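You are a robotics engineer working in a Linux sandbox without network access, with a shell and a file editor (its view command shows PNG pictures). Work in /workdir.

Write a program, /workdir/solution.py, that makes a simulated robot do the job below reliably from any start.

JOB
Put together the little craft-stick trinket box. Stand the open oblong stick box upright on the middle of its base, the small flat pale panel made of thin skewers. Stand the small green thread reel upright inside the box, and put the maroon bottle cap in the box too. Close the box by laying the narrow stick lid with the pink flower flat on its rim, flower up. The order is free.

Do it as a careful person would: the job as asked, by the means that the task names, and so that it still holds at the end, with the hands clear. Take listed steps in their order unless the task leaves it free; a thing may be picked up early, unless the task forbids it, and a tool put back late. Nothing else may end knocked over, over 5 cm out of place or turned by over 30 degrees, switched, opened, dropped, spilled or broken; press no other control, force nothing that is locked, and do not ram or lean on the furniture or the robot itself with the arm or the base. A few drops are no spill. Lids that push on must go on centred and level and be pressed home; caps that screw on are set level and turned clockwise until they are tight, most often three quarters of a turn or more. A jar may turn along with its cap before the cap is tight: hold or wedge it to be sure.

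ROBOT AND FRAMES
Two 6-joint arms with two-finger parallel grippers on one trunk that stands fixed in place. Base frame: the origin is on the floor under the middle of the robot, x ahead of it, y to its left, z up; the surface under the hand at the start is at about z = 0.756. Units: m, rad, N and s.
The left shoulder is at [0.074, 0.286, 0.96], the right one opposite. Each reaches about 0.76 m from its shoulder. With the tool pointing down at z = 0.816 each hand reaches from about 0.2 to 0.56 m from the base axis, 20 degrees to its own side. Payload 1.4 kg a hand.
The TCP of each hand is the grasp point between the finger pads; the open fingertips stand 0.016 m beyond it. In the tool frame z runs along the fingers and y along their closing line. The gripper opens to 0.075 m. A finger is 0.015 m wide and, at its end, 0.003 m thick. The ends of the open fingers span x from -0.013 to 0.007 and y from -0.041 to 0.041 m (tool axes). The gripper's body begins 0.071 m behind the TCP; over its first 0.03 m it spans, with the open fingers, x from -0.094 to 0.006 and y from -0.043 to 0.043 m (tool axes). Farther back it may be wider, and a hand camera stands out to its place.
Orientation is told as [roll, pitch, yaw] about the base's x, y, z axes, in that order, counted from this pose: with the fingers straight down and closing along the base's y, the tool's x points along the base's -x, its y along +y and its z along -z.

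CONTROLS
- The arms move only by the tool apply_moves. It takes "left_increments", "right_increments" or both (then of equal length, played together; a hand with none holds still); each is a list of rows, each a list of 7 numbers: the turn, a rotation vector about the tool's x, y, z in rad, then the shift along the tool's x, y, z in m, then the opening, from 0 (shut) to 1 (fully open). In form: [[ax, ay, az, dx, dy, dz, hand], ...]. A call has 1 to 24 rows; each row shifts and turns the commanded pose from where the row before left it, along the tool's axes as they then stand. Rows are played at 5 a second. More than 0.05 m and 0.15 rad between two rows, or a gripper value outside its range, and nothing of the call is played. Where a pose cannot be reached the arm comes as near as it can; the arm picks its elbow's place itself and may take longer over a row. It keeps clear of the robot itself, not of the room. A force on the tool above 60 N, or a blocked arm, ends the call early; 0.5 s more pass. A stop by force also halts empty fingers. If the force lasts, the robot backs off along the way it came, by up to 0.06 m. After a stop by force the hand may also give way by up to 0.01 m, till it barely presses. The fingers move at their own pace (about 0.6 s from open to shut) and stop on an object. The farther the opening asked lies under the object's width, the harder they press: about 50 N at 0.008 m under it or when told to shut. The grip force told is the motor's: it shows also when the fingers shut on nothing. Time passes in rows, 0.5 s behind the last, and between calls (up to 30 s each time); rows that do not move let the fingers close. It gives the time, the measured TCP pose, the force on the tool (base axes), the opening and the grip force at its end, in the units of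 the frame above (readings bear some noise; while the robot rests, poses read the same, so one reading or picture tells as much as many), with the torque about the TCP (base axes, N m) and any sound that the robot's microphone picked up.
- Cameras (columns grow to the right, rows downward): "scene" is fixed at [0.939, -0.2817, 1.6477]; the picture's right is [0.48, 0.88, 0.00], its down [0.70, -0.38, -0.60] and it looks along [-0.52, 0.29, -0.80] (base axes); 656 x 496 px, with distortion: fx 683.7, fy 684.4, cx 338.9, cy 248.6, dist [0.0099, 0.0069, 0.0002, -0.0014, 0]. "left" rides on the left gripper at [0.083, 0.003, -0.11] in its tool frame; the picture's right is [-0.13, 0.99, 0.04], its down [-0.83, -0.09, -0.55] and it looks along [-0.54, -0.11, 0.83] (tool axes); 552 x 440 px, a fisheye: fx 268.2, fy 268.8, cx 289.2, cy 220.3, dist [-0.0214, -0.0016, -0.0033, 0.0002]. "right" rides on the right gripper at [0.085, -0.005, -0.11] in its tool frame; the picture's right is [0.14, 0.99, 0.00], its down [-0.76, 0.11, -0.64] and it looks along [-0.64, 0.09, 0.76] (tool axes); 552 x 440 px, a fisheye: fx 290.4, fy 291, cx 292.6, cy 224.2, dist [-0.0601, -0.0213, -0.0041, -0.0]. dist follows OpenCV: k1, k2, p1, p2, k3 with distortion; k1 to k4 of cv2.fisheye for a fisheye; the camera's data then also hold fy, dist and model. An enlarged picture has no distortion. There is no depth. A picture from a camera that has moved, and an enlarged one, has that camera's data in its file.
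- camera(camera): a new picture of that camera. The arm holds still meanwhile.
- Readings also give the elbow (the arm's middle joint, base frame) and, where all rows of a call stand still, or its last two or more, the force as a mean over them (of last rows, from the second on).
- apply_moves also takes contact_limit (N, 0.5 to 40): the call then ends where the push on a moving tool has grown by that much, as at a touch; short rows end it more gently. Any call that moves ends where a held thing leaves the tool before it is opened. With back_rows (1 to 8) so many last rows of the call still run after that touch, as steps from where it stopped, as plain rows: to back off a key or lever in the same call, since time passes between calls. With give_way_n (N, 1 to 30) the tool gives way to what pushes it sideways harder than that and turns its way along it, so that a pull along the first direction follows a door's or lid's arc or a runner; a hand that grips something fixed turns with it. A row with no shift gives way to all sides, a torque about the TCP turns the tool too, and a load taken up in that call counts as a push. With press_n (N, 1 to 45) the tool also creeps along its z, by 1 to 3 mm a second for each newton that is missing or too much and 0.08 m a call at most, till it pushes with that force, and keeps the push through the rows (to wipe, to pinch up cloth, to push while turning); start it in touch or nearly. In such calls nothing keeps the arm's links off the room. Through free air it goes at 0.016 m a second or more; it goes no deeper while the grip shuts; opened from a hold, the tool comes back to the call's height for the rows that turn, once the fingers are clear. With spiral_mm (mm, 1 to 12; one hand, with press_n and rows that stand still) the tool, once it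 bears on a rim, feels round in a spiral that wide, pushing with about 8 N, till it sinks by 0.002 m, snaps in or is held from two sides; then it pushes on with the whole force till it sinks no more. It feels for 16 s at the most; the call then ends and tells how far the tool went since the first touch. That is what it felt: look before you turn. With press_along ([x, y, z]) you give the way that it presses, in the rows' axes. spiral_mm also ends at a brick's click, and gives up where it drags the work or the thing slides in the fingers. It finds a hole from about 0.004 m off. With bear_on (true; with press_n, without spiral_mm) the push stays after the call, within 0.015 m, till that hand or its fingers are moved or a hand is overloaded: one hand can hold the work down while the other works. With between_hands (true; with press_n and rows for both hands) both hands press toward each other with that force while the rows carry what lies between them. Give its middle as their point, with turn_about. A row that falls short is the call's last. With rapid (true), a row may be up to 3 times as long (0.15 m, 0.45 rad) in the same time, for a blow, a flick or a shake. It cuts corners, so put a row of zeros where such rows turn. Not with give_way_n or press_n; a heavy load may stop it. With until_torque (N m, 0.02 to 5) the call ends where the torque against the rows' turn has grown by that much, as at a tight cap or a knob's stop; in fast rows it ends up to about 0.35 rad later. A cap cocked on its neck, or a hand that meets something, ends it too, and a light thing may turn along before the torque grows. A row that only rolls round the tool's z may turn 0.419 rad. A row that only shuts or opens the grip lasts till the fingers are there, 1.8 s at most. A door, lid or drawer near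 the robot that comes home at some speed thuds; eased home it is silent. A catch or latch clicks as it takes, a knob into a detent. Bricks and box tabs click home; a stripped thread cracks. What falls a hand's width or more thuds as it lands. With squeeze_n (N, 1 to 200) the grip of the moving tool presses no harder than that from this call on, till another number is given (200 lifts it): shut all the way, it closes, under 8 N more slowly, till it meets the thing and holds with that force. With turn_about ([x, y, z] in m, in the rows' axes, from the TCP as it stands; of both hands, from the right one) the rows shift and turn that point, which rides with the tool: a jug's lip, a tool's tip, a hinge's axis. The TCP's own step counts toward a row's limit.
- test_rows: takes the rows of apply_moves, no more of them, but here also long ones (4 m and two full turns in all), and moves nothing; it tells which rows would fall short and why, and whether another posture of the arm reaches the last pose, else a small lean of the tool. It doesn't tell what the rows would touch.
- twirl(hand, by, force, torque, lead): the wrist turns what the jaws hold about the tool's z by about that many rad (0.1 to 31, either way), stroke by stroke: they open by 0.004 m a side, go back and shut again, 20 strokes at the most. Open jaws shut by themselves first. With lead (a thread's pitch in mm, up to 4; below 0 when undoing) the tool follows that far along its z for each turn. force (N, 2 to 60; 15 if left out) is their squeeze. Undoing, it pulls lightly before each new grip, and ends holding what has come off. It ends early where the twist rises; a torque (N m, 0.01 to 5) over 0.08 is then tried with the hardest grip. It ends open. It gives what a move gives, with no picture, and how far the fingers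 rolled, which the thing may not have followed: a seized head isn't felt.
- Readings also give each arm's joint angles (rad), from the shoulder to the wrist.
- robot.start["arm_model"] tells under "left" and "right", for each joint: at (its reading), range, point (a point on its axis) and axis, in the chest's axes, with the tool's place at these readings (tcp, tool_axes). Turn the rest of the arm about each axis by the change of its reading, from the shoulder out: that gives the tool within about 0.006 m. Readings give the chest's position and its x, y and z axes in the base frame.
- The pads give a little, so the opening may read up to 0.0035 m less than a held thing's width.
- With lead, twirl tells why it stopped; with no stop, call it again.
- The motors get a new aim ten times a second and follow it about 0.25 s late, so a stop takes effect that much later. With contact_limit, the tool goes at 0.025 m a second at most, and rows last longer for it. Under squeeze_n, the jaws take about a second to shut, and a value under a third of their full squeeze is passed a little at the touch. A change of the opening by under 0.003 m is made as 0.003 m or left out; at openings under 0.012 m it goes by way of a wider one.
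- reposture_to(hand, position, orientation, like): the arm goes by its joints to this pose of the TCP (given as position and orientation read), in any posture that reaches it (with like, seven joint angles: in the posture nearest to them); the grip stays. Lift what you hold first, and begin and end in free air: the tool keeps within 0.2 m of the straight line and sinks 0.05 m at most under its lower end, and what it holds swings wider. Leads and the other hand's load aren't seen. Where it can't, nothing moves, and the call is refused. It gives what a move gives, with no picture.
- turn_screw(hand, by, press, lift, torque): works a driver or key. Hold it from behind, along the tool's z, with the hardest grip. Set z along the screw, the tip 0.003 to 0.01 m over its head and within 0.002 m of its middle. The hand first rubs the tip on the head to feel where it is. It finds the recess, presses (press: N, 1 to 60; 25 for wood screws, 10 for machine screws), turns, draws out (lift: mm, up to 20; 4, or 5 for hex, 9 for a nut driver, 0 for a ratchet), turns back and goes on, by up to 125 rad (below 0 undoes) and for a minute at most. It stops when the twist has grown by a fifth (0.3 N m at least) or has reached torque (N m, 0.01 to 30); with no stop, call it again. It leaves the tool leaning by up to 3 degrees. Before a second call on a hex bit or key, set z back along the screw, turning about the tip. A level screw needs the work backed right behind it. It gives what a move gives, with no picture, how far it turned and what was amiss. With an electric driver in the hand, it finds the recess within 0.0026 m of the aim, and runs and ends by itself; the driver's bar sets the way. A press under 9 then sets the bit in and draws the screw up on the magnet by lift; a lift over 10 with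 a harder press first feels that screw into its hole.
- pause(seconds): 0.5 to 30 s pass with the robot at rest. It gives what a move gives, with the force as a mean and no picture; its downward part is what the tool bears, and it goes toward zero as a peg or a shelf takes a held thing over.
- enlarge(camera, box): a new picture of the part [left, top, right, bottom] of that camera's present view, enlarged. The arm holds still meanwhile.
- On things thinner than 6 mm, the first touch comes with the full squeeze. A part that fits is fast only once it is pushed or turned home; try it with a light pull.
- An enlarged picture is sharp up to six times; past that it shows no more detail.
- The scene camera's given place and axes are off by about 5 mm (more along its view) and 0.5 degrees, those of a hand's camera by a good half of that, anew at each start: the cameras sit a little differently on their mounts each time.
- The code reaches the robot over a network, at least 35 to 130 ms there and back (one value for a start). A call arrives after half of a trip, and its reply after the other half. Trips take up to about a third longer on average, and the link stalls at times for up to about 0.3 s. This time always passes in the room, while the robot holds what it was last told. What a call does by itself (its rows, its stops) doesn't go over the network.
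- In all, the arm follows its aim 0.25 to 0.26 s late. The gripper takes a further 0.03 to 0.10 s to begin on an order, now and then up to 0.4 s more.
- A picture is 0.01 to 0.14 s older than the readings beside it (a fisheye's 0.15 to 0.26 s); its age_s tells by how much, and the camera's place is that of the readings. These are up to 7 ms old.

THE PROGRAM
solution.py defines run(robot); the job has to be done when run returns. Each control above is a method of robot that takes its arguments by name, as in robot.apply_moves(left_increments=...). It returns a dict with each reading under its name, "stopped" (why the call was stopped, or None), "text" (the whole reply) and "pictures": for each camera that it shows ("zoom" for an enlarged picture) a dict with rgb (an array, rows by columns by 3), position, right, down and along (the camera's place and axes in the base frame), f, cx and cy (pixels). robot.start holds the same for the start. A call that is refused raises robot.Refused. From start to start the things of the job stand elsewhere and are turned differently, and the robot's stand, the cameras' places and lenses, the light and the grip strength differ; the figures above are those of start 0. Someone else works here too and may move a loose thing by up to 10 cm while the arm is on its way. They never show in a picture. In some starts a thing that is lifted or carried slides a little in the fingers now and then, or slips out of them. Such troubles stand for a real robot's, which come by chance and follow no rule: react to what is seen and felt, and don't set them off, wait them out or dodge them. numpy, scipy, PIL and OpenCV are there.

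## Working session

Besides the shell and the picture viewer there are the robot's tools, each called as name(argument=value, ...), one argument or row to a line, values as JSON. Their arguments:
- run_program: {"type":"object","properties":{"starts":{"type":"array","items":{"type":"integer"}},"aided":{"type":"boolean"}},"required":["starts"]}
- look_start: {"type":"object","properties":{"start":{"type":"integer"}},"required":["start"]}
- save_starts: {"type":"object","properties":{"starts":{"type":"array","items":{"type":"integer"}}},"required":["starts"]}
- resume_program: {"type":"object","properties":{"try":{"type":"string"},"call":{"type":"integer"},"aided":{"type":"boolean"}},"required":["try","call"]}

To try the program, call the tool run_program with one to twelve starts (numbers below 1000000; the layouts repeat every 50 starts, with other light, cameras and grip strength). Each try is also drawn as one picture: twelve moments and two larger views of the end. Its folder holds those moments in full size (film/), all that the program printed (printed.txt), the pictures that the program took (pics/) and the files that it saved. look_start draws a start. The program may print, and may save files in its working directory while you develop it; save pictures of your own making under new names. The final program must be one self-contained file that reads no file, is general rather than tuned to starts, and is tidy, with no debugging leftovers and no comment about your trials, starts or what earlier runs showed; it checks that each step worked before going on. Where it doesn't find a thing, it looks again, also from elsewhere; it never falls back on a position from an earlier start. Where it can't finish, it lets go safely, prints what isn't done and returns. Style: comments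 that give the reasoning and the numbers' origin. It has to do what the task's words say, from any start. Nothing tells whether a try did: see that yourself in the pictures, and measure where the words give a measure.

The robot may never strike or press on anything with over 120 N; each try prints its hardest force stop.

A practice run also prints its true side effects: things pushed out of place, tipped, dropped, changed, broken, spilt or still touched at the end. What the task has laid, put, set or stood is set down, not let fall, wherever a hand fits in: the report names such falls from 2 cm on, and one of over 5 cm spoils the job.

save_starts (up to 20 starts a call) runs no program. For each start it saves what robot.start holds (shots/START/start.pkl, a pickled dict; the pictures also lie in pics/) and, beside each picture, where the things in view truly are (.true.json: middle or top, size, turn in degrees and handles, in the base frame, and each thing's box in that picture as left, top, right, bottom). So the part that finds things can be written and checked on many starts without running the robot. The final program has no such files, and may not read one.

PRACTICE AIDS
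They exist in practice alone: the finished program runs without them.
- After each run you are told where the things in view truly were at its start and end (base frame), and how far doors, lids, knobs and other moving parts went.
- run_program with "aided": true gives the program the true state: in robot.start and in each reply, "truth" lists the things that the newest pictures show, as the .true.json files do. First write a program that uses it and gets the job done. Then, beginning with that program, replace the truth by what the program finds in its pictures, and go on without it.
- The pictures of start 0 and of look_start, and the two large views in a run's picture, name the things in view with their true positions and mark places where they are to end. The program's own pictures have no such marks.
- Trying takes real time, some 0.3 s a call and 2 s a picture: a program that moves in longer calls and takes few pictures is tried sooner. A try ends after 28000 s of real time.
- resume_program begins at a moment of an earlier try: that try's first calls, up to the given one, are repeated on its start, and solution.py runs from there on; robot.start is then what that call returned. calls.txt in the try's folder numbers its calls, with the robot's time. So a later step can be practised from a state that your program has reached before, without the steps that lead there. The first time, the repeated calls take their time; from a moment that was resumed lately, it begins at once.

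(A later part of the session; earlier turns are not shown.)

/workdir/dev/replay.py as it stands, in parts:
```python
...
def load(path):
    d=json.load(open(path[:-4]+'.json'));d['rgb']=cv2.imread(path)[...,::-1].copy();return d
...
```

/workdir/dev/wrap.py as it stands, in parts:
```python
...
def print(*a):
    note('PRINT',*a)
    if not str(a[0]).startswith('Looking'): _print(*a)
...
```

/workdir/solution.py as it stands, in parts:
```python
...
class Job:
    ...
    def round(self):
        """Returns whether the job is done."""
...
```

View /workdir/dev/a.png

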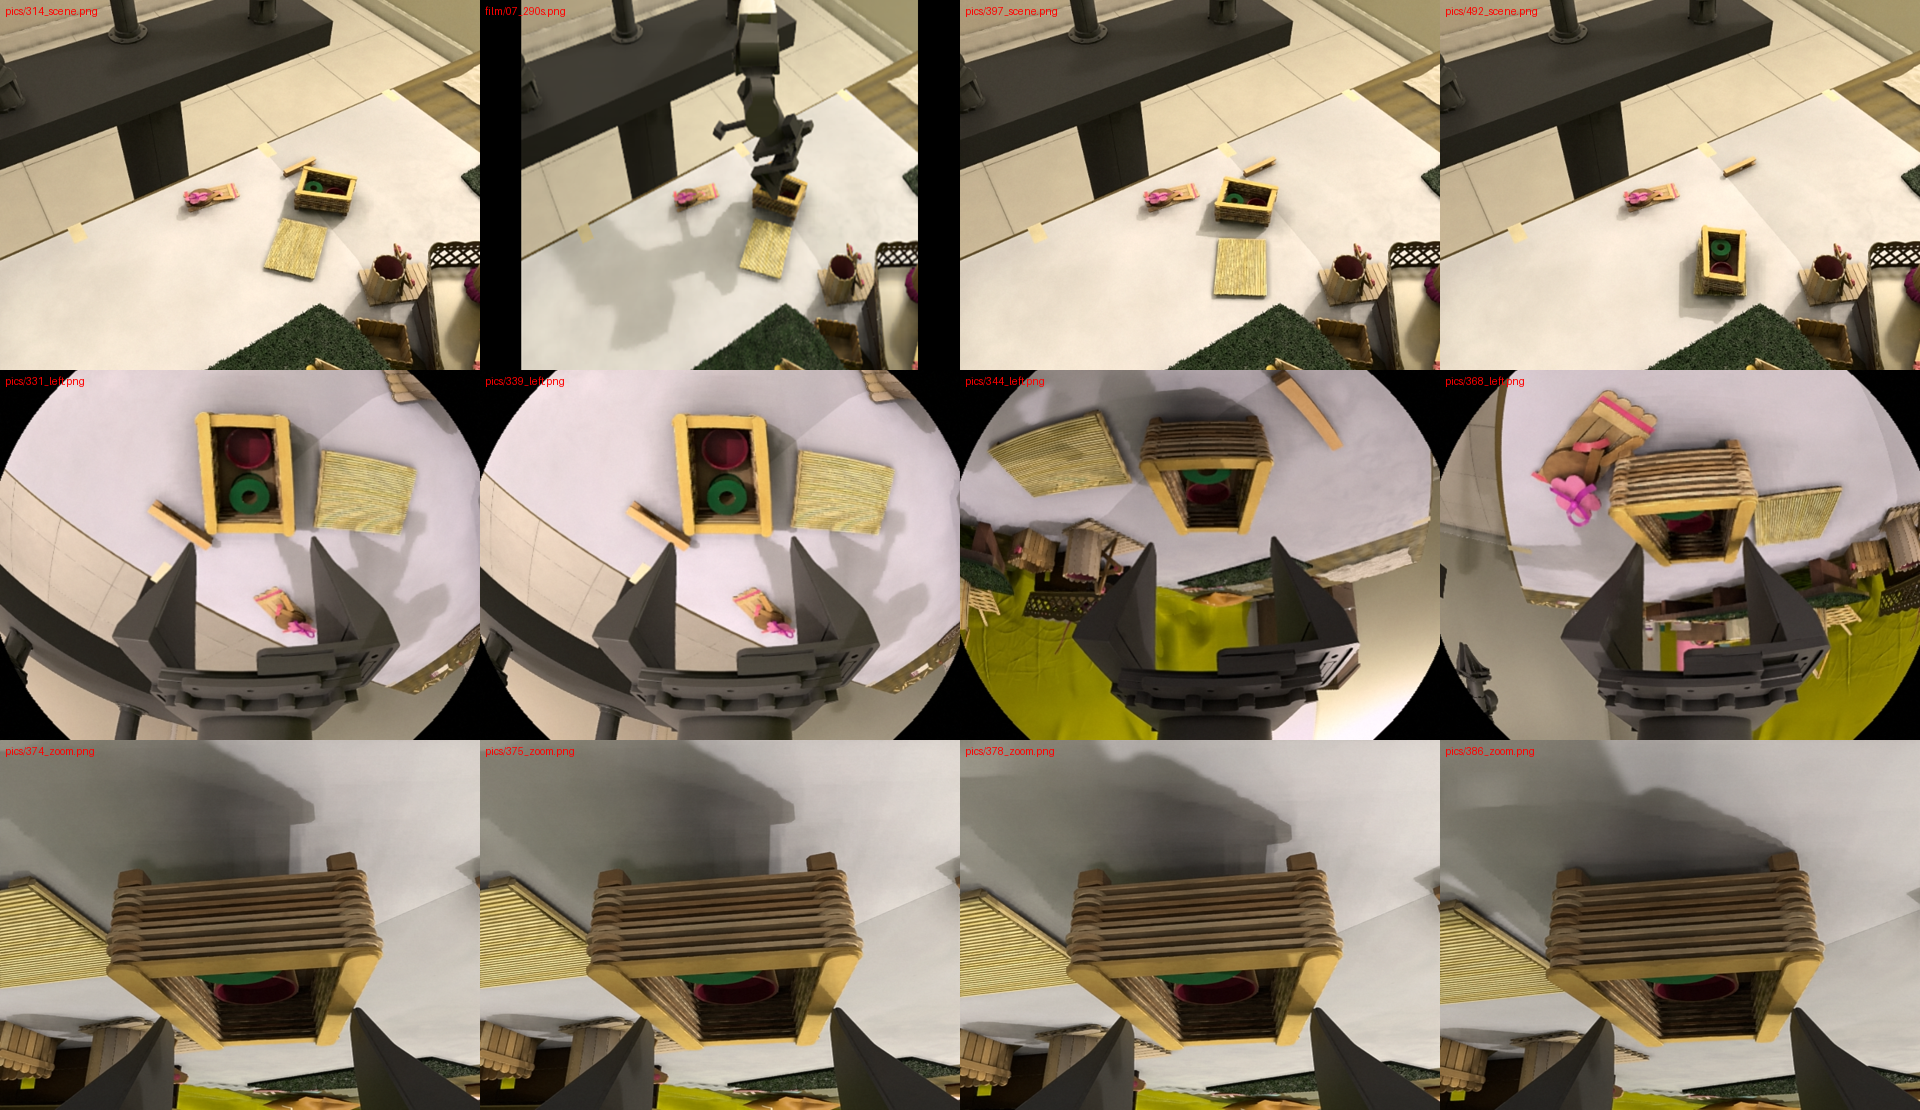

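```bash
cd /workdir && python - <<'E'
import json, numpy as np, cv2
d='runs/057_start34786/pics/'
def panel(n, guess):
    c=json.load(open(d+'000_scene.json'))
    im=cv2.imread(d+n); hsv=cv2.cvtColor(im,cv2.COLOR_BGR2HSV)
    m=(cv2.GaussianBlur(hsv[...,1],(0,0),0.8)>55).astype(np.uint8)
    m=cv2.morphologyEx(m,cv2.MORPH_CLOSE,np.ones((3,3)))
    k,lab=cv2.connectedComponents(m)
    ys,xs=np.nonzero(lab==lab[guess[1],guess[0]])
    R=np.array([c['right'],c['down'],c['along']]); o=np.array(c['position'])
    r=np.c_[(xs-c['cx'])/c['f'],(ys-c['cy'])/c.get('fy',c['f']),np.ones(len(xs))]@R
    p=o+r*((0.770-o[2])/r[:,2])[:,None]
    (x,y),size,a=cv2.minAreaRect((p[:,:2]*1000).astype(np.float32))
    return np.array([x,y]),np.round(size),round(a)
a=panel('000_scene.png',(404,335)); b=panel('397_scene.png',(383,360))
print(a,b)
now=np.array([589,19])+b[0]-a[0]
print('panel now',now,'moved',np.linalg.norm(b[0]-a[0]),'box off',np.linalg.norm(now-[608,-28]))
E
md5sum solution.py runs/057_start34786/solution.py; grep -n -i -E "truth|open\(|imwrite|pickle|debug|trial|earlier run|start [0-9]|TODO|\.save\(" solution.py; sed -n 1,45p solution.py; sed -n '1815,1928p' solution.py
```

```text
(array([586.06292725,  17.63768768]), array([ 85., 117.]), 40) (array([602.43487549, -26.14796448]), array([ 85., 120.]), 53)
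panel now [605.37194824 -24.78565216] moved 46.74637979970023 box off 4.151949912283449
29662e5f13e5152887e42d7115511be8  solution.py
29662e5f13e5152887e42d7115511be8  runs/057_start34786/solution.py
382:    camera's axes; `doubt` is the covariance of the step from the guess to the truth. Returns the
1267:Trial = namedtuple("Trial", "place doubt handicap level", defaults=[False])
1277:    """Trials for a thing near these guesses: it lies level (as well as the covariance `tilt`
1282:    return ([Trial(levelled(guess), level, handicap, True) for guess in guesses]
1283:            + [Trial(guess, aslant, handicap + (0.15 if tilt_of(guess) < LEVEL else 0.02))
1287:def recognise(camera, view, thing, trials, blockers, on_paper):
1288:    """The trial that fits an enlarged picture best, with the pose and covariance found, or None."""
1291:    found, level_trial, pictures = None, None, []
1303:                best, found = share - handicap - extra, Trial(place, after, handicap, level)
1307:    for trial in trials:
1308:        attempt(*trial)
1309:        level_trial = trial if trial.level else level_trial
1310:        if best > SURE_FIT - trial.handicap:
1312:    if found and level_trial and tilt_of(found.place) > DEG and not found.level:
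1313:        # A slanted trial may have won only because its freedom led it to the right edges.
1315:        attempt(levelled(found.place @ middle) @ inv(middle), *level_trial[1:])
1374:    def trials_from_afar(self, picture, thing, rest, extent, blockers):
1378:            yield Trial(self.surveyed[thing], doubt_of(thing, MM / 2, MM / 2, spread(1e-4, 1e-4), DEG / 2), -0.1)
1404:            trials = self.trials_from_afar(picture, thing, rest, extent, blockers)
1405:            best = recognise(self.scene, view, thing, trials, blockers, is_low(rest))
1450:        trials = [Trial(guess, doubt_of(thing, play * MM, play * MM / 2, tilt, 2 * DEG), handicap, tilt_of(guess) < DEG)
1457:            trials = lying(thing, [place for _, place in spots] + [guess], upward, tilt, handicap=handicap)
1458:        best = recognise(arm.camera, view, thing, trials, blockers, on_paper)
1518:        trials = [Trial(arm.held, spread(*(1.5 if first else 0.3) * np.repeat([MM, DEG], 3)), -0.12)]
1519:        trials += [Trial(arm.held, loose, -0.04 if first else 0.1)]
1520:        trials += [Trial(change @ arm.held, loose, 0.1) for change in slides + swings if needed]
1523:        best = recognise(arm.camera, arm.view, thing, trials, blockers, not (thing is LID and over_box))
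"""Puts the craft-stick trinket box together: cap and reel into the box, the box onto the middle
of its base (the panel), the lid onto the box.

The arms are soft and their readings are off by millimetres and degrees, which is more than the
room in the box. So the fixed scene camera only serves to choose a move and to check it afterwards.
While a hand takes or puts a thing, it is steered by its own camera, which sees fingers, load and
goal in one picture, so that the errors of the readings cancel.

From top to bottom: poses, finding an outline in a picture, the shapes of the things and of the
hand, an arm, grips and goals, the planner, and the job with its rounds of looking and moving.
"""
import re
from collections import Counter, namedtuple
from contextlib import suppress
from itertools import product

import cv2
import numpy as np
from scipy.spatial import ConvexHull
from scipy.spatial.transform import Rotation

MM = 0.001
DEG = np.pi / 180
UP = np.array([0.0, 0.0, 1.0])
NEVER = 1000.0  # the cost of what cannot be done
TABLE_LEVEL = 0.76  # within 1 cm; the hands' cameras tell the rest
WORK_AREA = np.array([(x, y, TABLE_LEVEL) for x in np.linspace(0.3, 0.65, 18) for y in np.linspace(-0.45, 0.45, 45)])


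class Trouble(Exception):
    """A step did not work out; the job looks at the table again and goes on from what it sees."""


class Misgrip(Trouble):
    """The thing is where it should be, but this kind of grip does not get it."""


class Stuck(Exception):
    """There is no way to go on."""


# ---------------------------------------------------------------- poses (4 x 4 matrices)

def turn(vector):
    return cv2.Rodrigues(np.asarray(vector, float))[0]
        if arm.holds():
            spots, tight = self.ground.free_spots(arm.load)
            here = (pose(-arm.bias) @ arm.tool @ arm.held)[:2, 3]
            with suppress(Trouble):
                self.put(arm, Goal(None, spots, tight + 10 * np.linalg.norm(spots[:, :2, 3] - here, axis=1)))
        if arm.holds():
            down = arm.within_reach(raised(arm.tool, TABLE_LEVEL + arm.bias[2] - (arm.tool @ arm.held)[2, 3]))
            with suppress(Trouble):
                self.lower(arm, lambda height: down, -25 * MM, 10 * MM, 5 * MM)
            self.let_go(arm)
        # Fingers that lost their load have gone on shutting, and may have caught it by a thinner part.
        if arm.opening * FULL_GAP < max(arm.gap - MM, MM):
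            arm.set_gap(arm.gap + 8 * MM)

    # -- what to do next

    def covered(self):
        return LID in self.places and BOX in self.places and over(BOX, self.places[BOX], self.places[LID][:3, 3])

    def ease(self, thing):
        """The limits widen for a thing that has been seated again, and for a closed box, so that
        a reading near them does not undo good work over and over."""
        return 1 + 0.3 * ramp(self.seatings[thing] + 2 * (thing is BOX and self.covered()), 1, 3)

    def box_seated(self):
        return {BOX, PANEL} <= set(self.places) and stands_on(self.places[BOX], self.places[PANEL], self.ease(BOX))

    def box_closed(self):
        return self.covered() and closes(self.places[LID], self.places[BOX], self.ease(LID))

    def unsettled(self):
        """What has still to be put in the box, in order. Beside a reel that stands well, the cap
        may lie as it likes, as long as it stays under the lid."""
        good = {thing for thing, place in self.contents.items() if settled(thing, place)}
        cap_top = apply(self.contents[CAP], CAP.corners)[:, 2].max() if CAP in self.contents else np.inf
        if REEL in good and cap_top < (BOX_SEAT - 3) * MM:
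            return []
        return [thing for thing in (CAP, REEL) if thing not in good]

    def next_move(self):
        """The next move, or None when all is done."""
        for thing in (BOX, PANEL, LID):
            self.require(thing)
        planner = Planner(self.arms, self.ground, self.places, self.failures)
        if self.covered():
            if not self.box_seated() or self.unsettled():
                return planner.move(LID, aside=True)
            return None if self.box_closed() else planner.move(LID)
        if tilt_of(self.places[BOX]) > LEVEL:
            return planner.move(BOX)
        self.inspect()
        things = self.unsettled()
        for thing in things:
            self.require(thing)
        if REEL in things and REEL not in self.places:
            return planner.move_to_stand_up()
        if REEL in things and REEL in self.contents:
            return planner.move(REEL, aside=CAP in things)
        if things:
            return planner.move_to_fill(things)
        return planner.move(LID if self.box_seated() else BOX)

    def round(self):
        """Returns whether the job is done."""
        self.survey()
        move = self.next_move()
        if move and move.cost >= NEVER and move.thing in self.surveyed.keys() - self.contents:
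            # The scene camera may have mistaken something for it, so a hand has a look first.
            self.misses[move.thing] = 2
            move = self.next_move()
        if move is None:
            for arm in self.arms:
                self.park(arm)
            return True
        if move.cost >= NEVER:
            raise Stuck(f"no hand can take the {move.thing.name} where it belongs")
        self.make_way_for(move.arm)
        try:
            self.pick(move)
            self.put(move.arm, move.goal)
        except Trouble as trouble:
            self.failures[move.arm, move.grip] += 1
            self.failures[move.thing, move.grip.kind] += isinstance(trouble, Misgrip)
            raise
        return False

    def report(self):
        """Prints what is not done."""
        if not self.box_seated():
            print("Not done: the box does not stand on the middle of its base.")
        for thing in self.unsettled():
            print(f"Not done: the {thing.name} is not in its place in the box.")
        if not self.box_closed():
            print("Not done: the lid does not lie flat on the box.")


def run(robot):
    job = Job(robot)
    # A job takes four to seven moves; the other rounds are for mishaps.
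    for _ in range(20):
        try:
            if job.round():
                print("The trinket box is put together.")
                return
        except (Trouble, robot.Refused) as trouble:
            print(f"Looking again, since {trouble}.")
        except Stuck as reason:
            print(f"Giving up, since {reason}.")
            break
    try:
        job.survey()  # which first empties the hands and parks them
    except (Trouble, robot.Refused) as trouble:
        print(f"The hands are not parked, since {trouble}.")
    job.report()
```

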